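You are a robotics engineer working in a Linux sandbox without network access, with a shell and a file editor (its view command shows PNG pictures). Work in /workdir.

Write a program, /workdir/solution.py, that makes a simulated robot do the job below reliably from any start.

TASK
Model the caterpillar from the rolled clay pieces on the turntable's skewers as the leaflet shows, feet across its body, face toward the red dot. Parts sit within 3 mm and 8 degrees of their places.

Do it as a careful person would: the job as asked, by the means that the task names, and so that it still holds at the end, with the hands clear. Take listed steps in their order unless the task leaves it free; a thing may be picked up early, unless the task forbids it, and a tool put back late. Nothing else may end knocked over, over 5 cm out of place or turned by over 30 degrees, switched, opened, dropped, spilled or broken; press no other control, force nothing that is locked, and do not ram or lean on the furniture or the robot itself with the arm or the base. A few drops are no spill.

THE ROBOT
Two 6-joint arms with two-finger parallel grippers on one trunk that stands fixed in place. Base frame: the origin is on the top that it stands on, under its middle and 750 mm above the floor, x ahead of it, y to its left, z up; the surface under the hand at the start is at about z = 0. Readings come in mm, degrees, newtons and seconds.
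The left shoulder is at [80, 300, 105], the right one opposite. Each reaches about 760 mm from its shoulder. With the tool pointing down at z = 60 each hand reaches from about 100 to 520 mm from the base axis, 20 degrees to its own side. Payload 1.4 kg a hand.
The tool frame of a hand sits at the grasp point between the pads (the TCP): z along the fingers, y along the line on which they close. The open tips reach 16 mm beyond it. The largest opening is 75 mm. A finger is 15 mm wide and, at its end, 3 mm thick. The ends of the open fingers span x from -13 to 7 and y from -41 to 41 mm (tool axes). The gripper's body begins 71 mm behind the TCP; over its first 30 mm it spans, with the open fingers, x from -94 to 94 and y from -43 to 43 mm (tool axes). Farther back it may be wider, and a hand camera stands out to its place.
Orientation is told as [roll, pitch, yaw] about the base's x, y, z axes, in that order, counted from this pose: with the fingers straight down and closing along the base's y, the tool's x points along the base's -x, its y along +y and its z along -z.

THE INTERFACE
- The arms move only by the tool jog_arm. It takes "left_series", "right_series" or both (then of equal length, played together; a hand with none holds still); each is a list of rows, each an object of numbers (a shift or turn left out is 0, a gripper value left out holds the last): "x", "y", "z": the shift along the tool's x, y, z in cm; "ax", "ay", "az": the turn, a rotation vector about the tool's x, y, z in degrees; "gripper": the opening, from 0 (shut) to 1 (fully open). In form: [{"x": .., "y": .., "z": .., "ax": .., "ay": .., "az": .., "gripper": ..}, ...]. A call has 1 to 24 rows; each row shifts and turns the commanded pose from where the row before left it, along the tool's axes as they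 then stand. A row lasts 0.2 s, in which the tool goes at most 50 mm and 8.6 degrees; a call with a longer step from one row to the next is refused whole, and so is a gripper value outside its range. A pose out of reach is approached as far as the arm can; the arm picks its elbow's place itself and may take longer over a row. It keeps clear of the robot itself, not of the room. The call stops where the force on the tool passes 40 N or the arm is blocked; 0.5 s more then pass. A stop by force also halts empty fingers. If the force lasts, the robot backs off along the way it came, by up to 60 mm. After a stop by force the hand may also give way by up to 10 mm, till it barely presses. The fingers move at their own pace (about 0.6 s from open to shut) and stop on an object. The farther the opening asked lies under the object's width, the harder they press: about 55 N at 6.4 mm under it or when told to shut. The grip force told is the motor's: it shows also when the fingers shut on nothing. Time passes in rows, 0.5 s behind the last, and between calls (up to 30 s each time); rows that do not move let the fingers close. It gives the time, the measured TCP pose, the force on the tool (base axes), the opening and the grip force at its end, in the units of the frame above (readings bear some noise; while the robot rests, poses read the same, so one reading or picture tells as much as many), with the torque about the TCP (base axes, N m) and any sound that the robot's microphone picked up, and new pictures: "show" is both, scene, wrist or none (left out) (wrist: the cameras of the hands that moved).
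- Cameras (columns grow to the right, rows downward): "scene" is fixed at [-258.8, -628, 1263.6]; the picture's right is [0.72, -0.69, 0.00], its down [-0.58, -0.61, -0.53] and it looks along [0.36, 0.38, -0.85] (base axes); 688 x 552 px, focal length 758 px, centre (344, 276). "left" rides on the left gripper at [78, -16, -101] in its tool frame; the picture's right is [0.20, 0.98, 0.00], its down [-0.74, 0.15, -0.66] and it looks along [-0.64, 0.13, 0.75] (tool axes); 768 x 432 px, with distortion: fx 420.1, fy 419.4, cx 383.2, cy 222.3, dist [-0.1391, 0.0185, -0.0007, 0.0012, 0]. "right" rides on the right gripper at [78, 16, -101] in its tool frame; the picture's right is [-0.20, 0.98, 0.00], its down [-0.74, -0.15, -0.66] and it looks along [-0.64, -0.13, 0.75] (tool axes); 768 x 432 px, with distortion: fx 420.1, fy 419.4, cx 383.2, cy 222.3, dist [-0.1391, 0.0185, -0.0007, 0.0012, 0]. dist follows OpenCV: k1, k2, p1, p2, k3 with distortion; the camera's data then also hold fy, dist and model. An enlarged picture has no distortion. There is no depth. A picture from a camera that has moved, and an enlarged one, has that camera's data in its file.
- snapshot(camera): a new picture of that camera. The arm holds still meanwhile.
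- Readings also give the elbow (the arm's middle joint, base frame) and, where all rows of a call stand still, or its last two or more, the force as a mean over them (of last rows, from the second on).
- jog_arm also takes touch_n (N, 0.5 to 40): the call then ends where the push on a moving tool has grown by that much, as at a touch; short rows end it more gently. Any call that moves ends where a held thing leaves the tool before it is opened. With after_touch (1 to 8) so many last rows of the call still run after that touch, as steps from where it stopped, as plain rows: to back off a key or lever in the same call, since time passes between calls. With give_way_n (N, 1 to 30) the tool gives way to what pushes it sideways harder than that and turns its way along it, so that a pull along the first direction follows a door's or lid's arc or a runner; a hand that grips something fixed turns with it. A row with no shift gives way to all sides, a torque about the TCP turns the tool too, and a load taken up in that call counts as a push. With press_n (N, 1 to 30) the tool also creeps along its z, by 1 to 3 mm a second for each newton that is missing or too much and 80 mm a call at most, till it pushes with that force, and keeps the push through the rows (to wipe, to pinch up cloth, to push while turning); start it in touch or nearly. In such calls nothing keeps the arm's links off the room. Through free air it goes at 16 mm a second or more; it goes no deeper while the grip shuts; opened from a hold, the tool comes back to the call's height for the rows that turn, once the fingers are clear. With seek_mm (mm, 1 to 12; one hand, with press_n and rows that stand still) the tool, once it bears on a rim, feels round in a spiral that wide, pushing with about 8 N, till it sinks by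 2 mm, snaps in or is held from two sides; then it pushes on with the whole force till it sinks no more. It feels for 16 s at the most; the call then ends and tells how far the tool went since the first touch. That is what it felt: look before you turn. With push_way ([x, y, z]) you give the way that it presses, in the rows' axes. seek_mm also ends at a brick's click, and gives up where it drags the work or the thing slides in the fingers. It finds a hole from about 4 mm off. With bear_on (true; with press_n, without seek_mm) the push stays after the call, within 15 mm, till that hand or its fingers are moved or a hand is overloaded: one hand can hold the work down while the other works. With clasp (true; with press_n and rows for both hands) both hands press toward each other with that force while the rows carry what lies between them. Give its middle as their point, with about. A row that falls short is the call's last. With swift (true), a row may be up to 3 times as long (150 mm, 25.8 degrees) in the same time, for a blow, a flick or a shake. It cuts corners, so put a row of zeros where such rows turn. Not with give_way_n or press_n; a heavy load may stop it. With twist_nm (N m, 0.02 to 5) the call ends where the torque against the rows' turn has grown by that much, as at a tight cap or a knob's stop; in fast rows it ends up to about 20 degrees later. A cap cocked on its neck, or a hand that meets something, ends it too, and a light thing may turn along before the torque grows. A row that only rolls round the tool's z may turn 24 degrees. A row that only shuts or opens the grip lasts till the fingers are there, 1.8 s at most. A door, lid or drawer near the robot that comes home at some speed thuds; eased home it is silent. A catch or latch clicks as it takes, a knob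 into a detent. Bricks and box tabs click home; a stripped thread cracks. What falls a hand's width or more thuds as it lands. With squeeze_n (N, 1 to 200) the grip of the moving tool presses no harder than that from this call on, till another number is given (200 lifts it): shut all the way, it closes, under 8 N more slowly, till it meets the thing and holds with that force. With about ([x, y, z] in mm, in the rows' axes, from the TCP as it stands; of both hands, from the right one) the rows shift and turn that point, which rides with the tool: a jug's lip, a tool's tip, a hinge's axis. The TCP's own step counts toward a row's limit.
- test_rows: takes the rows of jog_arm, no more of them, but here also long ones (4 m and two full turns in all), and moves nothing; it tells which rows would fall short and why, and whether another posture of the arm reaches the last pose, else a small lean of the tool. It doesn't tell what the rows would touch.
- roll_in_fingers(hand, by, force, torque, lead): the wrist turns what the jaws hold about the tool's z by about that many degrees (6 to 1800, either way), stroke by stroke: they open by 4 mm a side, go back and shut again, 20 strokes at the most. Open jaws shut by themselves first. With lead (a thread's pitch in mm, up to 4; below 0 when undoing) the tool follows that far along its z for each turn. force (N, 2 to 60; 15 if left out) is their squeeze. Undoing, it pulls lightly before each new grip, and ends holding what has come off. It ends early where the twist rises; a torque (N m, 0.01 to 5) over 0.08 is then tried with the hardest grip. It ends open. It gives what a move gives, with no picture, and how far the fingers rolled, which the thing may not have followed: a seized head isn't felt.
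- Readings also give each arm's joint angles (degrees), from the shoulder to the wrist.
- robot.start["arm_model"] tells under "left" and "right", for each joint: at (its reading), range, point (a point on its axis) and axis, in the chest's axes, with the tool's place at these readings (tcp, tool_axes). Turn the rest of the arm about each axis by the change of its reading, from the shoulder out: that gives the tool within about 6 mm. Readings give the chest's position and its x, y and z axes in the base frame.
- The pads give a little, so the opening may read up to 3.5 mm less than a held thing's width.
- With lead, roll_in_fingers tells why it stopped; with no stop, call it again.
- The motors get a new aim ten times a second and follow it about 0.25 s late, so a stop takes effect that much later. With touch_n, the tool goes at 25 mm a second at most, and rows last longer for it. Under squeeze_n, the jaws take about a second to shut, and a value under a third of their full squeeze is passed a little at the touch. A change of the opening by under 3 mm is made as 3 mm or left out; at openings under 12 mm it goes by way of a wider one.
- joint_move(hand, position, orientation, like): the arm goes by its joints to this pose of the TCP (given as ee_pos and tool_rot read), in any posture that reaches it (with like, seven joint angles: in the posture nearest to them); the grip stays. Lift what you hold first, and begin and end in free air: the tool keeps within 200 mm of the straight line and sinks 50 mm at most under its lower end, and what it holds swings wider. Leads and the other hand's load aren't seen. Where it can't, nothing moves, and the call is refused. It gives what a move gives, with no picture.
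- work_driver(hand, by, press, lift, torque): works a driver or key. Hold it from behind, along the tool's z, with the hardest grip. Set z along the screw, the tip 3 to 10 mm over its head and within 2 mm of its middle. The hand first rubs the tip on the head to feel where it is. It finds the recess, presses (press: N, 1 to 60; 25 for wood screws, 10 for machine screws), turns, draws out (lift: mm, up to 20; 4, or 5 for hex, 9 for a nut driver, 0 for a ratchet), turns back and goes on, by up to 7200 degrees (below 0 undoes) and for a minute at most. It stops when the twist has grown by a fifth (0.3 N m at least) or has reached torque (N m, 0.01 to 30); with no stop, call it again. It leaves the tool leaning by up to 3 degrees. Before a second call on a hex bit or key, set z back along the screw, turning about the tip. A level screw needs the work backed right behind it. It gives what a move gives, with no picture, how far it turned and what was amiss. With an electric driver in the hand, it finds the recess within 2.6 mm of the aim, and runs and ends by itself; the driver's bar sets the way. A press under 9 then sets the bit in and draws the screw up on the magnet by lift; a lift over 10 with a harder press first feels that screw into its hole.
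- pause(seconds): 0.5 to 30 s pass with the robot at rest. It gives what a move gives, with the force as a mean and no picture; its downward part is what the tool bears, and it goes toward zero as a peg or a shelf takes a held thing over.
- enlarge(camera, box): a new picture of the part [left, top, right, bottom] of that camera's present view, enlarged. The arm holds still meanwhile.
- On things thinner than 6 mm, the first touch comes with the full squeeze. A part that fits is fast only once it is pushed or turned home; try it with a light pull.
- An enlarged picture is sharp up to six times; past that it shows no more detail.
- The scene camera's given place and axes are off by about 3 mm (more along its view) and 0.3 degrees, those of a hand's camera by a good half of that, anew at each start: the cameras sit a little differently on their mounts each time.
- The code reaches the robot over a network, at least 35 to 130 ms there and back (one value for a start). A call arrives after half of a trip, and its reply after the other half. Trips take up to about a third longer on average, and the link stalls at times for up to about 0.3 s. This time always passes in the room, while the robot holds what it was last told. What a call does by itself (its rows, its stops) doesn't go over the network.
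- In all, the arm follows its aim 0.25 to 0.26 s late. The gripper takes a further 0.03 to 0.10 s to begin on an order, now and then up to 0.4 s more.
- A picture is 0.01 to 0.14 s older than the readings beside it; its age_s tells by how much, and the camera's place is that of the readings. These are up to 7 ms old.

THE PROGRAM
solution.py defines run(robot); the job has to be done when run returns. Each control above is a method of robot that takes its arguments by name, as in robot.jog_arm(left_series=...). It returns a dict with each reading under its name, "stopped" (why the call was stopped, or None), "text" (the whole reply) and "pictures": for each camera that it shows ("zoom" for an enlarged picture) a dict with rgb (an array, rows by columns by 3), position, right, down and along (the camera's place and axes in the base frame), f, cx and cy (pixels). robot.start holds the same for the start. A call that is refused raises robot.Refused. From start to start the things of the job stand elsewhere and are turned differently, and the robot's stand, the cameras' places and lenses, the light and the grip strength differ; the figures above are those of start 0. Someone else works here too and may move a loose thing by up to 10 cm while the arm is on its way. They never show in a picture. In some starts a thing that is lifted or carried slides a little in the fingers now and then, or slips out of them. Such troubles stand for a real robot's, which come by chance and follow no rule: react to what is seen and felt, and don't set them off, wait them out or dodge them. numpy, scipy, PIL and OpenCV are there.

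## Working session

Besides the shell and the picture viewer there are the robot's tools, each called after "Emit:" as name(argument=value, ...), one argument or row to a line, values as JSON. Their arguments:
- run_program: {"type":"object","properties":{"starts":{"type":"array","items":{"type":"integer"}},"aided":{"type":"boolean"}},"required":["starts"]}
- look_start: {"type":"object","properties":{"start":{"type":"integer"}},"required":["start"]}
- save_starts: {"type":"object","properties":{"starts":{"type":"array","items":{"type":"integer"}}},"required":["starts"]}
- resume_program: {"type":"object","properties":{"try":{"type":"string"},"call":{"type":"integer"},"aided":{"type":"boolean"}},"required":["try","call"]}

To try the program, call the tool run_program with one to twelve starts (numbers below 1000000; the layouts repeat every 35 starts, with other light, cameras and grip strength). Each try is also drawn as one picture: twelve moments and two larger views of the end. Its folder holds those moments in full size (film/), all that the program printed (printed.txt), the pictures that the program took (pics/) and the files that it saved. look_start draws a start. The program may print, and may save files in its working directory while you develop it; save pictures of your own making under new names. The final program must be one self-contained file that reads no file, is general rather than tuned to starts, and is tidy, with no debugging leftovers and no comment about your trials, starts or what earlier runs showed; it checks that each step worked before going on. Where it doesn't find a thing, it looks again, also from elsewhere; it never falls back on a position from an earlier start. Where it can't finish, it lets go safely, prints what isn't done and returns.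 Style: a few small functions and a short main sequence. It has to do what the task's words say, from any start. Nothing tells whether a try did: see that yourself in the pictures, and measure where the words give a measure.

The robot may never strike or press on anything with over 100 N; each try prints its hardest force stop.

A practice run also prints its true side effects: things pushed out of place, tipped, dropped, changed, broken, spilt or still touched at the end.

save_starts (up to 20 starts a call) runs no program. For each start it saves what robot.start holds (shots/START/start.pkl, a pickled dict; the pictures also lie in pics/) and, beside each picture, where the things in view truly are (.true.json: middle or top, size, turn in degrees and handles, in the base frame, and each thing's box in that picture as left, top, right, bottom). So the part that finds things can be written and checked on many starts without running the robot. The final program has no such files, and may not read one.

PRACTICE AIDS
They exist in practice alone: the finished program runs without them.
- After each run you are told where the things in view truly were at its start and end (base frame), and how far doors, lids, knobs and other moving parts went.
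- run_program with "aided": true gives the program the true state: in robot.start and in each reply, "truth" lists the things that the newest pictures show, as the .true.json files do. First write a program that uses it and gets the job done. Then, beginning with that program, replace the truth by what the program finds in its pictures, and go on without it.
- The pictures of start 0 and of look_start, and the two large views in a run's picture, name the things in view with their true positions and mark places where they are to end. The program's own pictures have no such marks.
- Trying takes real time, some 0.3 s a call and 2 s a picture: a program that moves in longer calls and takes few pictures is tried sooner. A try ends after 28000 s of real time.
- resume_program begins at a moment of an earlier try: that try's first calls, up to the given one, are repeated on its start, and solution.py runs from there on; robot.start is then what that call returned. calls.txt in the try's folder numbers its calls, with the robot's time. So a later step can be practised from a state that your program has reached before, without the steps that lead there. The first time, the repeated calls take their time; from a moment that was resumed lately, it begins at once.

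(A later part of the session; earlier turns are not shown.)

```bash
cd /workdir; cat src/d_arm.py src/e_room.py
```

```text
# ---------------------------------------------------------------- the arms

class Trouble(Exception):
    """A step did not work out; looking again and another attempt may help."""


class OutOfReach(Trouble):
    """No posture was found for a step."""


class Crowded(Trouble):
    """There is no room for the fingers round a part."""


class Stopped(Trouble):
    """A move ended early."""


# How far the readings may be off: the arm's base, its joints' zeros, their sag per N m, the camera's mount.
DOUBTS = np.r_[30, 30, 1.5, 0.5, 0.7, 5, 0.6, 0.6, 2, 2, 2, 0.02, 0.1, 0.3, 0.6, 5, 1.7, 1.7, 1.7, 0.17, 0.17, 0.17]
PLAY = np.array([0.6, 0.6, 0.4, 0.1, 0.1, 0.15])
CLEAR_RAY = unit(np.array([0, -0.27, 1]))  # the part of a hand camera's view that lies clear of the fingers


def camera_pose(shot):
    return pose(shot['position'], np.transpose([shot['right'], shot['down'], shot['along']]))


def rows_through(poses):
    return [dict(zip(('x', 'y', 'z', 'ax', 'ay', 'az'), (row / [10, 10, 10, 1, 1, 1]).tolist()))
            for row in untwist(inv(poses[:-1]) @ poses[1:])]


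class Arm:
    """One arm, moved in true poses: it learns from the turntable's looks how its readings are off."""

    def __init__(self, robot, side):
        self.robot, self.side, self.reply = robot, side, robot.start
        self.lens = robot.start['pictures'][side]
        self.given_mount = inv(self.reading()) @ camera_pose(self.lens)
        self.load = None
        self.forget()

    def forget(self):
        self.errors, self.doubt, self.cast = np.zeros(len(DOUBTS)), np.diag(DOUBTS ** 2), 0

    def reading(self):
        axes = Rotation.from_euler('xyz', self.reply[self.side + '_tool_rot'], degrees=True).as_matrix()
        return pose(self.reply[self.side + '_ee_pos'], axes) @ DOWN

    def width(self):
        return self.reply[self.side + '_gripper_width']

    def force(self):
        return np.array(self.reply[self.side + '_wrist_force'])

    def holds(self):
        return self.width() > 8

    def base(self):
        return BASES[self.side] @ twist(self.errors[..., :6])

    def mount(self):
        return self.given_mount @ twist(self.errors[..., 16:])

    def joint_errors(self, q):
        return np.insert(self.errors[..., 6:11] + self.errors[..., 11:16] * gravity_torques(q)[1:], 0, 0, -1)

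    def joints(self):
        q = backward(BASES[self.side], self.reading())
        return q + self.joint_errors(q)

    def tool(self):
        return forward(self.base(), self.joints())

    def eye(self):
        return self.tool() @ self.mount()

    def room(self, q):
        return joint_room(q - np.r_[0, self.errors[6:11]])

    def learn(self, fit, truth):
        """A Kalman step from a thing that was seen at fit.pose and stands at truth; False if that cannot be."""
        seen, start, count = inv(self.eye()) @ fit.pose, self.errors, len(DOUBTS)
        noise = np.linalg.inv(fit.certainty) + np.diag(PLAY ** 2)
        for _ in range(3):
            errors = self.errors
            self.errors = errors + np.vstack([np.zeros(count), np.eye(count) * 1e-3])
            misses = untwist(inv(truth) @ self.eye() @ seen)
            slopes = (misses[1:] - misses[0]).T / 1e-3
            miss = misses[0] + slopes @ (start - errors)
            spread = slopes @ self.doubt @ slopes.T + noise
            gain = self.doubt @ slopes.T @ np.linalg.inv(spread)
            self.errors = start - gain @ miss
        if miss @ np.linalg.solve(spread, miss) > 8 ** 2:
            self.errors = start
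            return False
        self.doubt = self.doubt - gain @ slopes @ self.doubt
        return True

    def jog(self, rows, **options):
        try:
            self.reply = self.robot.jog_arm(**{self.side + '_series': rows}, **options)
        except self.robot.Refused as refusal:
            raise Trouble(f'the {self.side} arm refused: {refusal}') from refusal
        if self.reply['stopped']:
            raise Stopped(f"the {self.side} arm stopped: {self.reply['stopped']}")

    def as_read(self, path):
        """The readings along true joint angles that begin at the present ones."""
        poses = forward(BASES[self.side], np.array([q - self.joint_errors(q - self.joint_errors(q)) for q in path]))
        poses[0] = self.reading()
        return poses

    def reaches(self, tools):
        """Whether the robot's own body leaves the way through these tool poses free."""
        first, *rest = backward(self.base(), np.array(tools))
        rows = rows_through(self.as_read([*np.linspace(self.joints(), first, 14), *rest]))
        with suppress(self.robot.Refused):
            return 'short' not in self.robot.test_rows(**{self.side + '_series': rows})['text']

    def follow(self, path, step, **options):
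        poses = self.as_read(path)
        steps = untwist(inv(poses[:-1]) @ poses[1:])
        time = np.r_[0, np.cumsum(np.maximum(norm(steps[:, :3]) / step, norm(steps[:, 3:]) / 7) + 1e-9)]
        index, share = np.divmod(np.interp(np.linspace(0, time[-1], int(time[-1]) + 2), time, range(len(poses))), 1)
        index = index.astype(int)
        poses = poses[index] @ twist(np.vstack([steps, np.zeros(6)])[index] * share[:, None])
        for first in range(0, len(poses) - 1, 24):
            leg = poses[first:first + 25]
            self.jog(rows_through(leg), **options)
            if gap(self.reading(), leg[-1])[0] > 25:
                raise OutOfReach(f'the {self.side} arm falls short')

    def straight(self, goal, within=np.inf, **options):
        """Go in a straight line, then take up what the soft joints leave of the way; if held up, stop pushing."""
        way = untwist(inv(self.tool()) @ goal)
        path = backward(self.base(), self.tool() @ twist(np.linspace(0, way, 2 + int(norm(way[:3]) / 10))))
        if self.room(path[-1]) < -2:
            raise OutOfReach(f'the {self.side} arm cannot reach there')
        free, lead = self.force(), np.zeros(3)
        self.follow(path, 15, **options)
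        for _ in range(5):
            miss = apply(inv(self.tool()), goal[:3, 3])
            lead += miss
            if norm(miss) < within:
                return
            if min(norm(self.force()), norm(self.force() - free)) > 4.5 or norm(lead) > 20:
                return self.jog(rows_through(pose([lead / 2, 0 * lead])))
            self.jog(rows_through(pose([0 * miss, miss])), **options)

    def grip(self, width, squeeze=5):
        self.jog([{'gripper': float(np.clip(width / 75, 0, 1))}], squeeze_n=squeeze)

    def look(self, point=None, radius=40):
        """A picture of the whole view, or one enlarged to show so many mm round a point."""
        size = np.array(self.lens['rgb'].shape[1::-1])
        middle = half = size / 2
        if point is not None:
            seen = apply(inv(self.eye()), point)
            flat = seen[:2] / seen[2]
            middle = flat * np.polyval([*self.lens['dist'][1::-1], 1], flat @ flat) * self.lens['f']
            half = half * np.clip(radius * self.lens['f'] / seen[2] / half[1], 1 / 6, 1)
            middle = np.clip(middle + [self.lens['cx'], self.lens['cy']], half, size - half)
        box = np.r_[middle - half, middle + half].round().astype(int).tolist()
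        shot = self.robot.enlarge(camera=self.side, box=box)['pictures']['zoom']
        picture = Picture(shot, self.eye(), [(hand_shapes(self.width()), self.tool())], self.cast)
        return picture.behind(self.load.kind.solids, self.tool() @ self.load.pose) if self.load and point is None else picture


# ---------------------------------------------------------------- what stands where, and moving among it

TURNS = np.arange(0, 360, 15)
SLANTS = np.array([-45, -30, -16, -8, 0, 8, 16, 30, 45])
PITCHES = np.arange(-180, 180, 10)
ATTITUDES = turn(Z, TURNS)[:, None, None] @ turn(X, SLANTS)[:, None] @ turn(Y, PITCHES) @ DOWN


def arm_beads(links):
    return np.concatenate([carry(links[2], chain((40, 0, 50), (245, 0, 60), 42, 5)),
                           carry(links[3], chain((0, 0, -74), (85, 0, -74), 36, 3))], -2)


def shoulder_beads(links):
    return np.concatenate([carry(links[0], chain((0, 0, -80), (10, 0, 0), 56, 3)),
                           carry(links[1], chain((0, 0, 60), (0, 0, 240), 40, 5))], -2)


def bead_gaps(a, b):
    return np.min([(norm(bead[:, None, :3] - b[..., :3]) - b[..., 3]).min(1) - bead[:, 3] for bead in a.swapaxes(0, 1)], 0)


def overlook(arm, yaw=70):
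    """A high posture that looks down on the table; at this yaw it is out of the other arm's way."""
    side = 1 if arm.side == 'left' else -1
    return np.array([yaw * side, 0, 65, 84, -30 * side, 110 * side], float)


class Room:
    def __init__(self, robot):
        self.arms = [Arm(robot, side) for side in BASES]
        self.turntable = self.board = self.leaflet = self.busy = None
        self.loose, self.unseen = [], []  # parts that lie about, and places that no picture has shown well
        self.built, self.doubted, self.faults = [], [], {}  # seats: filled, to be inspected, how often found askew

    def solids(self):
        mast = pose(np.mean([arm.base()[:3, 3] for arm in self.arms], 0) - [60, 0, 105])
        standing = [(TURNTABLE_SOLID, self.turntable), (BOARD_SOLID, self.board), (LEAFLET_SOLID, self.leaflet),
                    (WALL_SOLID, self.leaflet), *[(solid, mast) for solid in MAST_SOLIDS]]
        return [(solid, T) for solid, T in standing if T is not None]

    def floor(self, points):
        on_board = (abs(apply(inv(self.board), points)[..., :2]) < [160, 400]).all(-1)
        return np.where(norm(points[..., :2] - self.turntable[:2, 3]) < 112, TURNTABLE_TOP, BOARD_TOP * on_board)

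    def model(self):
        """The shapes of the turntable with what is built on it."""
        return TURNTABLE + [Shape(apply(part.pose, shape.points), 2.5) for part in self.built for shape in part.kind.solids]

    def built_parts(self, but=None):
        parts = [Part(seat.kind, self.turntable @ seat.pose) for seat in self.built]
        return [part for part in parts if but is None or gap(part.pose, but.pose)[0] > 8]

    def beads(self, arm, but):
        other = self.arms[arm is self.arms[0]]
        links = link_poses(other.base(), overlook(other))
        beads = [arm_beads(links), shoulder_beads(links), carry(links[-1] @ TOOL, HAND_BEADS)]
        beads += [carry(T, b) for T, b in [(self.board, HOLDER_BEADS), (self.turntable, SKEWER_BEADS)] if T is not None]
        return np.vstack(beads + [part.beads() for part in self.loose + self.built_parts(but) if part is not but])

    def in_sight(self, eye, points):
        """Which points neither the furniture, the model nor the robot hides."""
        beads = np.vstack([shoulder_beads(link_poses(arm.base(), arm.joints())) for arm in self.arms]
                          + [part.beads() for part in self.built_parts()])
        rays = unit(points - eye)[:, None]
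        along = (rays * (beads[:, :3] - eye)).sum(-1).clip(0, norm(points - eye)[:, None])
        hidden = [solid.hides(apply(inv(T), eye), apply(inv(T), points), -1) for solid, T in self.solids()]
        return ~np.any(hidden, 0) & (norm(eye + rays * along[..., None] - beads[:, :3]) > beads[:, 3]).all(1)

    def sees(self, picture, points):
        return picture.shows(points) & self.in_sight(picture.pose[:3, 3], points)

    def clearances(self, arm, q, width, but=None, load=None):
        """For each posture, the room left toward the large solids and toward the small things."""
        links = link_poses(arm.base(), q)
        tools, beads = links[-1] @ TOOL, self.beads(arm, but)
        hand = carry(tools, HAND_BEADS if load is None else np.vstack([HAND_BEADS, load.beads()]))
        limbs = np.concatenate([hand, arm_beads(links)], 1) + [0, 0, 0, 6]
        points = np.concatenate([limbs, carry(tools, hand_corners(width))], 1)
        large = np.min([points[..., 2]] + [solid.distance(apply(inv(T), points[..., :3])) for solid, T in self.solids()], 0)
        large = np.minimum((large - points[..., 3]).min(1), bead_gaps(hand, shoulder_beads(links)) - 10)
        seen = apply(inv(tools), beads[:, :3])
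        small = (np.min([shape.distance(seen) for shape in hand_shapes(width)], 0) - beads[:, 3]).min(1)
        return large, np.minimum(small, bead_gaps(limbs, beads))

    def costs(self, arm, tools, width, wanted, but=None, load=None):
        """How awkward the tool poses are: infinite out of reach or where anything is touched."""
        q = backward(arm.base(), tools)
        room = arm.room(q)
        costs, fine = np.full(room.shape, np.inf), (room > 2) & (tools[..., 2, 2] < 0.1)
        if fine.any():
            batches = np.array_split(q[fine], fine.sum() // 1000 + 1)
            left = np.hstack([self.clearances(arm, batch, width, but, load) for batch in batches]) / np.reshape(wanted, (-1, 1))
            tight = np.where(left > 0.1, 10 * (1 - left.clip(max=1)) ** 2, np.inf).sum(0)
            costs[fine] = tight + (1 - room[fine].clip(max=12) / 12) ** 2 * 3 + (1 - q[fine, 2].clip(max=50) / 50) * 6
        return costs

    def take_turn(self, arm):
        if self.busy not in (arm, None):
            self.travel(self.busy, overlook(self.busy))
        self.busy = arm

    def travel(self, arm, goal):
        """Go to joint angles by a short way that keeps well clear."""
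        self.take_turn(arm)
        start, count = arm.joints(), 120
        shares = DICE.uniform([0, 0.6], [0.4, 1], (count, 2))[..., None]
        lifts = DICE.uniform([-8, -45, -30, -15, 0, 0], [8, 0, 20, 15, 0, 0], (count, 2, 6))
        vias = start + (goal - start) * shares + lifts * np.linspace(0, 1.2, count)[:, None, None]
        vias = vias.clip(np.minimum(LOWEST + 6, np.minimum(start, goal)), np.maximum(HIGHEST - 6, np.maximum(start, goal)))
        paths = np.concatenate([np.linspace(start, vias[:, 0], 10, False), np.linspace(vias[:, 0], vias[:, 1], 24, False),
                                np.linspace(vias[:, 1], goal, 10)]).swapaxes(0, 1)
        for paths in (paths[:1], paths):
            left = np.min(self.clearances(arm, paths.reshape(-1, 6), arm.width(), load=arm.load), 0).reshape(len(paths), -1)
            if left.min() > 45:
                break
        tools = forward(arm.base(), paths)
        lengths = np.add(*gap(tools[:, :-1], tools[:, 1:]))
        best = np.argmin((lengths * (1 + 60 * (1 - left[:, 1:].clip(max=45) / 45) ** 3)).sum(1) + 3000 * (left[:, 1:].min(1) < 3))
        if left[best].min() < min(0, left[best, 0] - 1):
            raise OutOfReach(f'no free way for the {arm.side} arm')
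        arm.follow(paths[best], 25 if arm.load else 35)

    def viewpoints(self, arm, point, distance, direction=Z):
        """Joint angles that show a point from that far, with their costs; best seen from the direction."""
        tools = ATTITUDES[:, :, abs(PITCHES) <= 60].reshape(-1, 4, 4)
        eyes = tools @ arm.mount()
        rays = eyes[:, :3, :3] @ CLEAR_RAY
        tools = pose(point - distance * rays - eyes[:, :3, 3]) @ tools
        q = backward(arm.base(), tools)
        costs = self.costs(arm, tools, arm.width(), 45, load=arm.load) + 30 * ~self.in_sight(point, point - distance * rays)
        return q, costs + (angle(-rays, direction) / 13) ** 2 + abs(q - arm.joints()).max(1) / 60

    def view(self, point, distances, direction=Z):
        """Bring the camera that is best placed for it to one of the distances from a point; gives its arm."""
        options = [(costs.min() + rank + 3 * (arm is not self.busy), arm, q[costs.argmin()])
                   for arm in self.arms for rank, distance in enumerate(distances)
                   for q, costs in [self.viewpoints(arm, point, distance, direction)]]
        cost, arm, q = min(options, key=lambda option: option[0])
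        if np.isinf(cost):
            raise OutOfReach(f'no view of {point.round()}')
        self.travel(arm, q)
        return arm
```

```bash
cd /workdir; cat src/f_find.py src/g_survey.py
```

```text
# ---------------------------------------------------------------- recognising parts

SPOKES = np.float32(lathe([(1, 0)], count=12)[:, :2])


def rims(picture, centres, facings):
    """The pixels of some circles' middles, and their twelve spokes in pixels per mm."""
    u, middles = unit(np.cross(facings, [1e-3, 2e-3, 1])), picture.pixels(centres)
    axes = np.stack([picture.pixels(centres + way) - middles for way in (u, np.cross(facings, u))], -2)
    return np.float32(middles[..., None, :]), SPOKES @ np.float32(axes)


def rim_contrast(colours, middles, spokes, radii, band):
    change = norm(sample(colours, middles + spokes * (radii - band)) - sample(colours, middles + spokes * (radii + band)))
    return change / (change + 8)


def circle_scores(picture, colours, kind, poses):
    circles, count = kind.circles, len(kind.beads)
    centres, radii = apply(poses, circles[:, :3]), circles[:, 3]
    sights = unit(picture.pose[:3, 3] - centres)
    facings = np.concatenate([sights[:, :count], circles[count:, 4:] @ poses[:, :3, :3].swapaxes(1, 2)], 1)
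    found = rim_contrast(colours, *rims(picture, centres, facings), np.float32(radii[:, None, None]), 1.2)
    found[:, count:] = np.minimum(found, np.roll(found, 6, -1))[:, count:]
    shown = (((facings * sights).sum(-1) - 0.25) * 3).clip(0, 1)
    shown[:, 1:count] = norm(np.cross(np.diff(centres[:, :count], axis=1), sights[:, 1:count])) / norm(np.diff(circles[:count, :3], axis=0))
    return (found.mean(-1) - 0.4 + 0.15 * shown) * shown @ np.sqrt(radii)


def mark_swaps(kind, count):
    """Random turns that bring one of the part's marks to the place of another, or spin it on the spot."""
    ways = unit(np.vstack([Z, kind.circles[len(kind.beads):, :3]]))
    frames = turn(Z, np.degrees(np.arctan2(ways[:, 1], ways[:, 0]))) @ turn(Y, angle(ways, Z))
    return DICE.choice(frames, count) @ turn(Z, DICE.uniform(0, 360, count)) @ inv(DICE.choice(frames, count))


def likely_poses(picture, kind, guess, spread):
    """A few distinct poses at which the part's circles meet edges, found by breeding random ones."""
    colours = cv2.GaussianBlur(picture.lab, (0, 0), 0.4 * picture.scale(guess[:3, 3]))
    poses = guess @ twist(DICE.normal(0, spread, (2000, 6)))
    for generation in range(8):
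        scores = circle_scores(picture, colours, kind, poses) - 0.02 * norm(untwist(inv(guess) @ poses) / spread) ** 2
        parents = []
        while len(parents) < 20 and len(poses):
            parents.append(poses[scores.argmax()])
            other = kind.difference(poses, parents[-1]) > 20
            poses, scores = poses[other], scores[other]
        sizes = np.exp(DICE.uniform(np.log([0.15, 1.5]), np.log([3, 25]), (len(parents), 60, 2)))
        steps = DICE.normal(0, np.repeat(sizes, 3, -1))
        steps[:, 0] = 0
        poses = (np.array(parents)[:, None] @ twist(steps)).reshape(-1, 4, 4)
        if generation == 1:
            fresh = guess @ twist(DICE.normal(0, spread, (int(40 * spread[3]), 6)))
            poses = np.vstack([poses, pose(parents[0][:3, 3], fresh[:, :3, :3])])
        if generation in (3, 4):
            poses = np.vstack([poses, parents[0] @ mark_swaps(kind, int(20 * spread[3]))])
    return parents


def recognise(picture, kind, guess, spread):
    """The best fit of a part that lies within the spread (across and along its axis, tilt, spin) of the guess."""
    reaches = np.rint(picture.scale(guess[:3, 3]) * np.array([2.5, 1.6, 1, 0.8, 0.8])).clip(min=4)
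    spread = np.repeat(spread, [2, 1, 2, 1])
    known = spread[3] < 40

    def refined(starts):
        return [Fit([picture], kind.shapes, guess if known else T, spread.clip(max=25), reaches, T) for T in starts]

    def merit(fit):
        turned = kind.difference(fit.pose, guess)
        return fit.score - 2 * (turned / spread[5]) ** 2 - 3 * (kind is BOBBLE and turned > 15)

    best = max(refined(likely_poses(picture, kind, guess, spread)[:3 if known else 8]), key=merit)
    rivals = [pose(best.pose[:3, 3], guess[:3, :3]), slide(picture, kind.shapes, guess, 2 * reaches[0]), guess, best.pose]
    if kind is FEELER:
        sideways = unit(np.cross(Z, apply(inv(best.pose), picture.pose[:3, 3])))
        rivals += [best.pose @ turn(sideways, by) for by in (-14, -6, 6, 14)]
    if kind is BOBBLE and not known:  # a flat that is seen edge on shows only in the outline
        rivals += list(pose(best.pose[:3, 3], picture.pose[:3, :3]) @ turn(Z, TURNS) @ turn(Y, 80))
    if not known:
        rivals += [best.pose @ turn(Y, by) for by in (90, 180, 270)] + [best.pose @ turn(Z, 180)]
    return max([best] + refined(rivals), key=merit)


# ---------------------------------------------------------------- surveying the table

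def whiteness(picture):
    return cv2.GaussianBlur(np.float32(picture.rgb.min(-1)) / 255, (0, 0), 2)


def woodiness(picture):
    return np.float32(np.exp(-(norm(picture.tints - WOOD) / 0.25) ** 2))


def locate(pictures, face, shade, middle, spread):
    """The level pose (x, y, z, yaw), within a spread round a middle, where a flat face most stands out by its shade."""
    corners = face.points[cv2.convexHull(np.float32(face.points[:, :2]), returnPoints=False)[:, 0]]
    rim = np.linspace(corners, np.roll(corners, 1, 0), 8, False).swapaxes(0, 1).reshape(-1, 3)
    rim, centre = rim[::len(rim) // 32], corners.mean(0)
    pairs = np.vstack([centre + (rim - centre) * (1 + side * band) for side in (-1, 1) for band in (0.03, 0.1, 0.25)])
    shades = []
    for picture in pictures:
        height, width = picture.rgb.shape[:2]
        rays = picture.rays(grid(np.arange(0, height, 4), np.arange(0, width, 4))[:, ::-1])
        shown = np.uint8(picture.shows(picture.pose[:3, 3] + 250 * rays)).reshape(-1, (width + 3) // 4)
        shades.append(np.where(cv2.resize(cv2.erode(shown, None), (width, height)), shade(picture), np.nan))
    bounds = np.subtract(middle, spread), np.add(middle, spread)
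    tried = DICE.uniform(*bounds, (2500, 4))
    for step in (30, 15, 8, 4, 2, 0):
        poses = pose(tried[:, :3]) @ turn(Z, tried[:, 3])
        seen = [sample(image, picture.pixels(apply(poses, pairs))) for picture, image in zip(pictures, shades)]
        order = np.argsort(-np.nansum(np.subtract(*np.split(np.array(seen), 2, -1)), (0, 2)))
        tried = DICE.normal(np.repeat(tried[order[:10]], 30, 0), step * np.array([1, 1, 0, 0.25])).clip(*bounds)
    return poses[order[0]]


def spot_turntable(room, picture):
    disc = locate([picture], TURNTABLE[0], whiteness, [375, -50, TURNTABLE_TOP, 0], [225, 450, 0, 0])
    disc = Fit([picture], TURNTABLE[:1], disc, [20, 4], (20, 12, 8, 5)).pose
    turned, dot = disc @ turn(Z, np.arange(0, 360, 3)), (TURNTABLE[1].points[::8] + 2 * DOT) / 3
    redness = sample(picture.lab, picture.pixels(apply(turned, dot)))[..., 1].mean(1)
    return Fit([picture], room.model(), turned[redness.argmax()], [20, 6])


def find_turntable(room, arm):
    for yaw in (-35, -15, -55, 5, -75, 25):
        room.travel(arm, overlook(arm, yaw))
        fit = spot_turntable(room, arm.look())
        if fit.quality > 0.65 and fit.marks == 2 and fit.hits.sum() > 150:
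            return fit
    raise Trouble(f'the {arm.side} camera finds no turntable')


def level(T):
    return pose([T[0, 3], T[1, 3], TURNTABLE_TOP]) @ turn(Z, np.degrees(np.arctan2(T[1, 0], T[0, 0])))


def varied_views(room, arm, count):
    """Postures that differ widely and show the turntable, in an order that keeps the way short."""
    options = [room.viewpoints(arm, apply(room.turntable, 20 * Z), distance) for distance in (270, 340, 410)]
    postures, costs = map(np.concatenate, zip(*options))
    postures, costs = postures[costs < costs.min() + 7], costs[costs < costs.min() + 7]
    chosen = [arm.joints()]
    for _ in range(count):
        novelty = np.min([norm((postures - q) * [1, 1, 1, 1.5, 1.2, 0.6]) for q in chosen], 0)
        chosen.append(postures[np.argmax(novelty - 4 * costs)])
    del chosen[0]
    while chosen:
        yield chosen.pop(np.argmin([abs(q - arm.joints()).max() for q in chosen]))


def calibrate(room, arm):
    """Learn from views of the turntable how the arm's readings and its camera's colours are off."""
    arm.forget()
    fit = find_turntable(room, arm)
    if room.turntable is None:
        room.turntable = level(fit.pose)
        room.leaflet = pose(room.turntable[:3, 3] * [1, 1, 0] + 140 * X)  # to be kept clear of till it is found
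    arm.learn(fit, room.turntable)
    wood, tints = apply(room.turntable, lathe([(140, BOARD_TOP - TURNTABLE_TOP)])), []
    for q in varied_views(room, arm, 8):
        room.travel(arm, q)
        picture = arm.look()
        fit = max((Fit([picture], room.model(), slide(picture, TURNTABLE, room.turntable, reach), [20, 6])
                   for reach in (15, 45)), key=lambda fit: fit.score)
        if fit.quality > 0.65 and arm.learn(fit, room.turntable):
            tints.append(sample(picture.tints, picture.pixels(wood[room.sees(picture, wood)])))
    if len(tints) < 6:
        raise Trouble(f'too few good views of the turntable for the {arm.side} arm')
    arm.cast = np.median(np.vstack(tints), 0) - WOOD


def disc_scores(picture, kind, centres):
    """How much a round thing of the kind's size and tint shows at each of the centres."""
    scores, radius = np.zeros(len(centres)), 19 if kind is COLLAR else kind.beads[0, 3]
    slack = 0.08 + norm(kind.tint[:2]) / 6
    likely = norm(sample(picture.tints, picture.pixels(centres)) - kind.tint) < 0.2 + slack
    sights = unit(picture.pose[:3, 3] - centres[likely])
    middles, spokes = rims(picture, centres[likely], unit(sights + 5 * Z) if kind is COLLAR else sights)
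    edge = np.sort(rim_contrast(picture.lab, middles, spokes, radius, 1.9), 1)[:, :8].mean(1)
    off_tint = np.sort(norm(sample(picture.tints, middles + spokes * 0.65 * radius) - kind.tint), 1)[:, 8]
    scores[likely] = edge - 2 * (off_tint - slack).clip(min=0) - 0.2 * off_tint
    return scores


def spot_parts(room, picture):
    eye, xs, ys = picture.pose[:3, 3], np.arange(0, 760, 2.0), np.arange(-800, 700, 2.0)
    floor, parts = grid(xs, ys, [0.0]), []
    pixels = picture.pixels(floor)
    in_view = (norm(floor - eye) < 700) & ((pixels > 0) & (pixels < picture.rgb.shape[1::-1])).all(1)
    floor[in_view, 2] = room.floor(floor[in_view])
    model = np.vstack([carry(room.turntable, SKEWER_BEADS)] + [part.beads() for part in room.built_parts()])
    for kind in KINDS:
        centres, scores = floor + min(kind.foot, kind.beads[0, 3]) * Z, np.zeros(len(floor), np.float32)
        scores[in_view] = disc_scores(picture, kind, centres[in_view]).clip(min=0)
        scores = scores.reshape(len(xs), -1)
        if kind is FEET:
            discs, toes = cv2.dilate(scores, None), np.rint(lathe([(8.75, 0)], count=36)[:18, :2]).astype(int)
            pairs = np.max([np.minimum(np.roll(discs, toe, (0, 1)), np.roll(discs, -toe, (0, 1))) for toe in toes], 0)
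            scores = 0.7 * pairs + 0.5 * np.minimum(scores, 2 * pairs)
        peaks = np.flatnonzero((scores > 0.3) & (scores == cv2.dilate(scores, np.ones((9, 9)))))
        peaks = peaks[room.sees(picture, centres[peaks] + 3 * Z)
                      & (norm(centres[peaks, None] - model[:, :3]) > model[:, 3] + 0.6 * kind.beads[0, 3]).all(1)
                      & (LEAFLET_SOLID.distance(apply(inv(room.leaflet), centres[peaks])) > 0.7 * kind.girth)
                      & (norm(np.cross(unit(centres[peaks] - eye), apply(room.turntable, DOT) - eye)) > 8)]
        parts += [Part(kind, pose(centres[i]), scores.flat[i] - norm(centres[i] - eye) / 5000) for i in peaks]
    return parts


def best_parts(room, parts):
    """The likeliest of some sightings: no two on one spot, and no doubtful ones beyond the number yet to be used."""
    held, kept = [arm.load for arm in room.arms if arm.load], []
    for part in sorted(parts, key=lambda part: -part.score):
        needed = sum(seat.kind is part.kind for seat in SEATS) > sum(p.kind is part.kind for p in kept + held + room.built)
        if (needed or part.score > 0.52) and all(
                norm(part.pose[:2, 3] - other.pose[:2, 3]) > 0.6 * (part.kind.girth + other.kind.girth) for other in kept):
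            kept.append(part)
    return kept


def notice(room, picture):
    """Bring the list of loose parts, and of places not yet seen, up to date with a picture."""
    eye, spotted = picture.pose[:3, 3], spot_parts(room, picture)

    def outdated(part):
        place = part.pose[:3, 3]
        if part.examined() and any(p.kind is part.kind and norm(p.pose[:2, 3] - place[:2]) < 8 for p in spotted):
            return False
        return (norm(eye - place) < 350 and angle(eye - place, Z) < 40
                and room.sees(picture, lathe([(part.kind.girth, 3)], place, 8)).all())

    room.loose = best_parts(room, [part for part in room.loose if not outdated(part)] + spotted)
    seen = np.all([room.sees(picture, room.unseen + way) for way in lathe([(25, 0)], count=4)], 0)
    room.unseen = room.unseen[~seen | (norm(room.unseen - eye) > 550)]


def place_furniture(room, pictures):
    """Find the board under the turntable and the leaflet behind it."""
    flat, (x, y) = [9, 9, 0.01, 0.01, 0.01, 2], room.turntable[:2, 3]
    board = locate(pictures, BOARD[0], woodiness, [x, y, 0, 0], [110, 150, 0, 45])
    room.board = Fit(pictures, BOARD, board, flat, (12, 8, 6, 4)).pose
    pictures = [picture.behind([TURNTABLE_SOLID], room.turntable) for picture in pictures]
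    leaflet = locate(pictures, LEAFLET[0], whiteness, [room.board[0, 3] + 220, y, 0, 0], [80, 150, 0, 15])
    room.leaflet = Fit(pictures, LEAFLET, leaflet, flat, (16, 12, 8, 6)).pose


def survey(room):
    """Find the turntable again, sweep both cameras over the table and note afresh what lies where."""
    seen, pictures = level(find_turntable(room, room.busy).pose), []
    if np.greater(gap(seen, room.turntable), (5, 2)).any():
        room.turntable = seen
    for arm in sorted(room.arms, key=lambda arm: arm is not room.busy):
        for yaw in (-70, -35, 0, 35, 70):
            room.travel(arm, overlook(arm, yaw))
            pictures.append(arm.look())
    place_furniture(room, pictures)
    room.loose, room.unseen = [], grid(np.arange(40, 700, 30), np.arange(-730, 560, 30), [20])
    room.unseen[:, 2] += room.floor(room.unseen).astype(int)
    for picture in pictures:
        notice(room, picture)


def search(room):
    """Look closely at the next of the places that have not been seen well."""
    nearby = norm(room.unseen[:, None] - room.unseen) < 100
    point = room.unseen[np.argmax(nearby.sum(1) - norm(room.unseen - room.turntable[:3, 3]) / 15)]
    room.unseen = room.unseen[norm(room.unseen - point) > 50]
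    with suppress(OutOfReach):
        notice(room, room.view(point, (300, 400)).look())
```

```bash
cd /workdir; cat src/h_plan.py src/y_dev.py
```

```text
# ---------------------------------------------------------------- choosing grips and ways

OPEN, APPROACH, HOVER, DETOUR = 10, 45, 35, 25
# Where there is no room for a square pinch: shallow ones, and skewed ones in which the part rights itself.
SQUARE, MAKESHIFT = np.zeros((1, 6)), np.vstack([grid([0], [0], [-3.5, -6.5], [0], [0], [0]),
                                                 grid([0], [0], [-2.5], [-10, 0, 10], [0], [-12, 0, 12])])


def raised(T, by):
    return pose(by * Z) @ T


def withdrawn(tools, by=APPROACH):
    return tools @ pose(-by * Z)


def pinching(kind, tools):
    """The tool poses that bring their origins between the fingertips, toward the edge that is lower."""
    x = 1 - 3 * np.clip(2 * tools[..., 2, 0], -1, 1)
    return tools @ pose(-np.multiply.outer(x, X) - (16 - kind.tip_room) * Z)


def grip_widths(kind):
    """The width pinched at each of the grid's attitudes in a part's frame; infinite where the pads would not hold."""
    across = ATTITUDES[:, :, :1, :3, 1]
    if kind is FEELER:
        return np.broadcast_to(np.where(abs(across[..., 2]) < 0.6, 17, np.inf), ATTITUDES.shape[:3])
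    widths = np.ceil(2 * abs(across @ kind.skin.T).max(-1))
    firm = abs(across[..., 2]) * widths / 2 < max(min(kind.foot, kind.beads[0, 3]) - 6, 0.1)
    if kind is FEET:
        firm &= abs(across).max(-1) > 0.999
    if kind is HEAD:
        firm &= (abs(across @ unit(kind.circles[1:, :3]).T) < 0.9).all(-1)
    return np.broadcast_to(np.where(firm, widths, np.inf), ATTITUDES.shape[:3])


def way_costs(room, arm, stations, widths, but=None):
    """How awkward it is to pass through some tool poses with the fingers opened round these widths."""
    widths = np.broadcast_to(widths, stations[0].shape[:-2])
    costs = np.where(np.isfinite(widths), 0, np.inf)
    for tools in stations:
        for width in np.unique(widths[np.isfinite(costs)]):
            chosen = np.isfinite(costs) & (widths == width)
            costs[chosen] = np.maximum(costs[chosen], room.costs(arm, tools[chosen], width + OPEN, (3, 8), but))
    return costs


def sight_costs(arm, kind, grips):
    """How badly the camera sees a part at these poses in the tool; of a feeler, the tip has to show."""
    eye = arm.mount()[:3, 3]
    off = angle(apply(inv(grips), eye), Z) - 38
    if kind is not FEELER:
        return (off / 14) ** 2
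    tips = apply(grips, -kind.foot * Z).reshape(-1, 3)
    hidden = np.any([shape.hides(eye, tips, 2.6) for shape in hand_shapes(15.5)], 0)
    return (off / 9) ** 2 + 10 * hidden.reshape(off.shape)


def seating_costs(room, arm, seat, tools, widths):
    """For the tool poses at a seat: their costs, and how far short of it the part is best let go."""
    sight = sight_costs(arm, seat.kind, inv(tools) @ room.turntable @ seat.pose)
    widths = np.where(sight < 10, widths, np.inf)
    above = way_costs(room, arm, [raised(tools, seat.depth + HOVER), raised(tools, seat.depth)], widths)
    widths, heights = np.where(np.isfinite(above), widths, np.inf), np.minimum([2, 9, 18], seat.depth / 2)
    costs = np.array([way_costs(room, arm, [raised(tools, h), withdrawn(raised(tools, h))], widths) + h / 2 for h in heights])
    return np.maximum(above, costs.min(0)) + sight, heights[costs.argmin(0)]


def onward_costs(room, seat):
    """For each arm and each grip of the grid, the cost of bringing the part to its seat in that grip."""
    kind, onward = seat.kind, {}
    for arm in room.arms:
        tools = room.turntable @ seat.pose @ pinching(kind, ATTITUDES)
        costs = seating_costs(room, arm, seat, tools, grip_widths(kind))[0]
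        spins = 360 // kind.period
        costs = np.tile(costs.reshape(spins, -1, *costs.shape[1:]).min(0), (spins, 1, 1))
        onward[arm] = np.mean([np.minimum(np.roll(costs, slip, -1), costs + 12) for slip in (-1, 0, 1)], 0)
    return onward


def any_grip(arms):
    return dict.fromkeys(arms, np.zeros(ATTITUDES.shape[:3]))


def with_detour(onward):
    """A grip that cannot seat the part still serves to set it down more upright, or within the other arm's reach."""
    tilts = (angle(ATTITUDES[..., :3, 2], -Z) - 40).clip(min=0)
    return {arm: np.minimum(costs, DETOUR + tilts / 5) for arm, costs in onward.items()}


def grasp_costs(room, part, onward, pinches=SQUARE):
    """The tool poses that take a part, and for each arm their costs."""
    pinches = pinches[:, None, None, None]
    tools = pinching(part.kind, part.pose @ ATTITUDES @ twist(pinches))
    stations, widths = [withdrawn(tools), tools, raised(tools, APPROACH)], grip_widths(part.kind)
    return tools, np.array([costs + way_costs(room, arm, stations, np.where(np.isfinite(costs), widths, np.inf), part)
                            + abs(pinches) @ [0, 0, 1.5, 0.3, 0, 0.3] + (arm is not room.busy)
                            for arm, costs in onward.items()])


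def best_grasp(room, part, onward):
    """The arm, tool pose and pinched width of the best way to take a part that the robot finds in reach."""
    for pinches in SQUARE, MAKESHIFT:
        tools, costs = grasp_costs(room, part, onward, pinches)
        costs += DICE.uniform(0, 0.5, costs.shape)
        for _ in range(60):
            best = np.unravel_index(costs.argmin(), costs.shape)
            if np.isinf(costs[best]):
                break
            arm, tool = list(onward)[best[0]], tools[best[1:]]
            room.take_turn(arm)
            if arm.reaches([withdrawn(tool), tool, raised(tool, APPROACH)]):
                return arm, tool, grip_widths(part.kind)[best[2:]]
            costs[best[0]] += 100 / (gap(tools, tool)[1] + 0.01)
    raise Crowded(f'no way to take the {part.kind.name}')


def best_seating(room, arm, seat):
    """The tool pose at which the load would sit on its seat and the height to let go at, or None."""
    tools = room.turntable @ seat.pose @ turn(Z, np.arange(0, 360, seat.kind.period)) @ inv(arm.load.pose)
    costs, heights = seating_costs(room, arm, seat, tools, arm.width())
    return (tools[costs.argmin()], heights[costs.argmin()]) if costs.min() < DETOUR + 10 else None


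def best_rest(room, arm, onward):
    """The tool pose for setting the load down on a free bit of the board, where it is then best taken again."""
    room.take_turn(arm)
    kind, beads = arm.load.kind, room.beads(arm, None)
    spots = apply(room.board, grid(np.arange(-115, 116, 10), np.arange(-350, 351, 10), [BOARD_TOP]))
    free = np.minimum((norm(spots[:, None] - beads[:, :3]) - beads[:, 3]).min(1), norm(spots - room.turntable[:3, 3]) - 118)
    taker = min(onward, key=lambda other: onward[other].min())
    far = np.max([norm(spots - other.base()[:3, 3]) for other in (arm, taker)], 0)
    costs = np.where(free > kind.radius + 12, (90 - free.clip(max=90)) / 10 + (far - 400).clip(min=0) / 25, np.inf)
    chosen = DICE.choice(np.argsort(costs)[:150], 4000)
    attitudes = DICE.choice(ATTITUDES[:, abs(SLANTS) <= 30][:, :, abs(PITCHES) <= 60].reshape(-1, 4, 4), 4000)
    poses = pose(axes=(attitudes @ arm.load.pose)[:, :3, :3])
    tips = carry(poses @ inv(arm.load.pose), hand_corners(arm.width() + OPEN)[:12])
    heights, tilts = np.maximum(kind.height(poses), -tips[..., 2].min(1)), angle(poses[:, :3, 2], Z)
    poses[:, :3, 3] = spots[chosen] + np.outer(heights + 0.7, Z)
    tools = poses @ inv(arm.load.pose)
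    rolls = (kind is BOBBLE) & (tilts > 33) & (abs(tilts - 55) > 3) & (abs(tilts - 77) > 3)  # elsewhere it lies still
    costs = (costs[chosen] + 2 * heights - kind.height(poses) + tilts / 5 + 10 * rolls
             + way_costs(room, arm, [tools, withdrawn(tools), raised(tools, APPROACH)], arm.width()))
    costs = {i: costs[i] + min(grasp_costs(room, Part(kind, settled(room, kind, poses[i])), onward)[1].min(), DETOUR + 10)
             for i in np.argsort(costs)[:20] if np.isfinite(costs[i])}
    for tool in tools[sorted(costs, key=costs.get)]:
        if arm.reaches([raised(tool, APPROACH), tool, withdrawn(tool)]):
            return tool
    raise OutOfReach(f'no free place to set the {kind.name} down')


def settled(room, kind, T):
    """A seen pose with what must hold for a part at rest; a spin that makes no odds brings its y axis level."""
    if kind is COLLAR and T[2, 2] < 0:
        T = T @ turn(X, 180)
    spin, tilt = np.degrees(np.arctan2(T[2, 1], T[2, 0])), angle(T[:3, 2], Z)
    T = T @ turn(Z, spin)
    if tilt < 6:
        T = T @ turn(Y, tilt)
    if kind is FEELER and 50 < tilt < 120 and np.ptp(room.floor(carry(T, kind.beads)[:, :3])) == 0:
        T = T @ turn(Y, tilt - 81)
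    if kind.period > 15:
        T = T @ turn(Z, -spin)
    floors = np.array([0, BOARD_TOP, TURNTABLE_TOP]) - (T[2, 3] - kind.height(T))
    sink = floors[abs(floors).argmin()]
    return raised(T, sink * (abs(sink) < 3.5))

import resource,pickle,time,sys,traceback
np.set_printoptions(precision=1,suppress=True,linewidth=200)
LOG=[];DEV={'t':0,'calls':0,'room':None,'truth':None}
NAMES={'pair of clay feet':FEET,'grey clay ball':GREY,'red clay ball':RED,'cream clay ball':CREAM,'brown clay ball':BROWN,'yellow clay bobble':BOBBLE,'blue clay collar':COLLAR,'green clay head':HEAD,'red clay feeler':FEELER}
_file=open('dev.txt','w')
def note(*a): print(f"[{DEV['calls']} t{DEV['t']:.0f} v{len(LOG)-1}]",*a,file=_file,flush=True)
class Spy:
    def __init__(s,robot): s.robot=robot;s.start=robot.start;s.Refused=robot.Refused
    def __getattr__(s,name):
        def call(**k):
            r=getattr(s.robot,name)(**k);DEV['calls']+=name!='test_rows';DEV['t']=r.get('t',DEV['t'])
            if r.get('pictures'): DEV['truth']=r.get('truth')
            if name=='test_rows' and 'short' in r['text'] and DEV.get('balk')!=DEV['calls']: DEV['balk']=DEV['calls'];note('      balk',r['text'][:110])
            if r.get('stopped'): note('STOP',r['stopped'])
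            if 'sound' in r.get('text','').lower(): note('SOUND',[l for l in r['text'].split('\n') if 'sound' in l.lower()])
            return r
        return call
_look=Arm.look
def look(arm,point=None,radius=40):
    pic=_look(arm,point,radius);fr=sys._getframe(1);tag=fr.f_code.co_name
    if tag=='look_again': tag=fr.f_back.f_code.co_name
    f=f'v{len(LOG):03d}_{tag}.jpg';room=DEV['room']
    LOG.append(dict(file=f,tag=tag,f=pic.f,cx=pic.centre[0],cy=pic.centre[1],eye=pic.pose,tool=arm.tool(),width=arm.width(),side=arm.side,truth=DEV['truth'],reading=arm.reading(),point=point,cast=arm.cast,call=DEV['calls'],
        load=arm.load and (arm.load.kind.name,arm.load.pose.copy()),turntable=room.turntable,board=room.board,leaflet=room.leaflet,built=len(room.built),loose=[(p.kind.name,p.pose,p.score) for p in room.loose],errors=[a.errors for a in room.arms],fits=[]))
    cv2.imwrite(f,pic.rgb[:,:,::-1],[cv2.IMWRITE_JPEG_QUALITY,97,cv2.IMWRITE_JPEG_SAMPLING_FACTOR,cv2.IMWRITE_JPEG_SAMPLING_FACTOR_444])
    if len(LOG)%10==0: pickle.dump(LOG,open('log.pkl','wb'))
    return pic
Arm.look=look
_init=Room.__init__
def init(s,robot): _init(s,robot);DEV['room']=s
Room.__init__=init
_recognise=recognise
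def recognise(picture,kind,guess,spread):
    fit=_recognise(picture,kind,guess,spread);LOG[-1]['fits'].append((kind.name,guess,spread,fit.pose,fit.quality,fit.marks))
    T=[t for t in DEV['truth'] or [] if NAMES.get(t['name']) is kind];t=min(T,key=lambda t:norm(t['centre']-fit.pose[:3,3]),default=None)
    note('  ',LOG[-1]['tag'],kind.name,f'q{fit.quality:.2f} m{fit.marks} at',fit.pose[:3,3],f'tilt {angle(fit.pose[:3,2],Z):.0f} moved',(fit.pose-guess)[:3,3],f'{kind.difference(fit.pose,guess):.1f}',*(('true',t['centre'],t['tilt'],t['yaw']) if t else ()))
    return fit
_straight=Arm.straight
def straight(arm,goal,within=np.inf,**k):
    n=DEV['calls']
    try: return _straight(arm,goal,within,**k)
    finally:
        if within<100: note('      straight',within,DEV['calls']-n,'err',(arm.tool()-goal)[:3,3],f'{gap(arm.tool(),goal)[1]:.1f}deg F',np.array(arm.reply[arm.side+'_wrist_force']),arm.width())
Arm.straight=straight
def spy(name,show):
    f=globals()[name]
    def g(*a,**k):
        try: r=f(*a,**k)
        except Trouble as e: note(name,'TROUBLE',type(e).__name__,e,[f.name for f in traceback.extract_tb(e.__traceback__) if f.name!='g']);raise
        s=show(r,*a)
        if s: note(name,*s)
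        return r
    globals()[name]=g
def att(T): return f'pitch {np.degrees(np.arcsin(T[2,0])):.0f} slant {np.degrees(np.arcsin(T[2,1])):.0f}'
spy('best_grasp',lambda r,room,part,on:(part.kind.name,f"{DEV['cost']:.1f}",r[0].side,att(r[1]),r[2]))
spy('grasp_costs',lambda r,*a:DEV.update(cost=r[1].min()) or (('MAKESHIFT',r[1].min()) if len(r[0])>1 else None))
spy('best_seating',lambda r,*a:(att(r[0]),r[1]) if r else ('none',))
spy('best_rest',lambda r,room,arm,on:(r[:3,3],att(r),f'tilt {angle((r@arm.load.pose)[:3,2],Z):.0f}'))
spy('sight_turntable',lambda r,room,arm:(untwist(inv(room.turntable)@r),))
spy('calibrate',lambda r,room,arm:(arm.side,arm.errors,arm.cast*100))
spy('survey',lambda r,room:(len(room.loose),*[f'{p.kind.name[:5]} {p.score:.2f} {p.pose[:2,3].astype(int)}' for p in room.loose]))
spy('inspect',lambda r,room,seat:(seat.kind.name,r[1],(untwist(inv(DEV['goal'])@r[0].pose)) if r[0] else None))
spy('sight_seat',lambda r,*a:DEV.update(goal=r))
spy('put_on',lambda r,room,seat:(seat.kind.name,'DONE',f'cpu {time.process_time():.0f} rss {resource.getrusage(0).ru_maxrss//1024}'))
for _n in ('recover','verify'): spy(_n,lambda *a:None)
for _n in ('straighten','search','replant','make_room'): spy(_n,lambda *a:('done',))
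_run=run
def run(robot):
    pickle.dump(robot.start,open('start.pkl','wb'))
    try: _run(Spy(robot))
    except Exception: note(traceback.format_exc());print(traceback.format_exc()[-600:])
    pickle.dump(LOG,open('log.pkl','wb'));print('built',len(DEV['room'].built),'t',DEV['t'],'calls',DEV['calls'],'pics',len(LOG))
def resumed(robot,run,index):
    import glob,os
    run=glob.glob(f'/workdir/runs/{run}')[0];L=pickle.load(open(run+'/log.pkl','rb'));e=L[index]
    class R: start=pickle.load(open(run+'/start.pkl' if os.path.exists(run+'/start.pkl') else f"/workdir/shots/{run.split('start')[1]}/start.pkl",'rb'))
    room=Room(R);K={k.name:k for k in KINDS};spy=Spy(robot)
    room.turntable,room.board,room.leaflet=e['turntable'],e['board'],e['leaflet'];room.built=SEATS[:e['built']];room.faults=dict.fromkeys(room.built,0)
    room.loose=[Part(K[k],T,s) for k,T,s in e['loose']];room.unseen=np.zeros((0,3))
    for a,er in zip(room.arms,e['errors']):
        a.errors,a.robot,a.reply=er,spy,robot.start;a.cast=[x['cast'] for x in L if x['side']==a.side][-1]
        if a.side==e['side']: room.busy=a;a.load=e['load'] and Part(K[e['load'][0]],e['load'][1])
    return room
def truth(name,near):
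    return min([t for t in DEV['truth'] if name in t['name']],key=lambda t:norm(np.subtract(t['centre'],near)))
```

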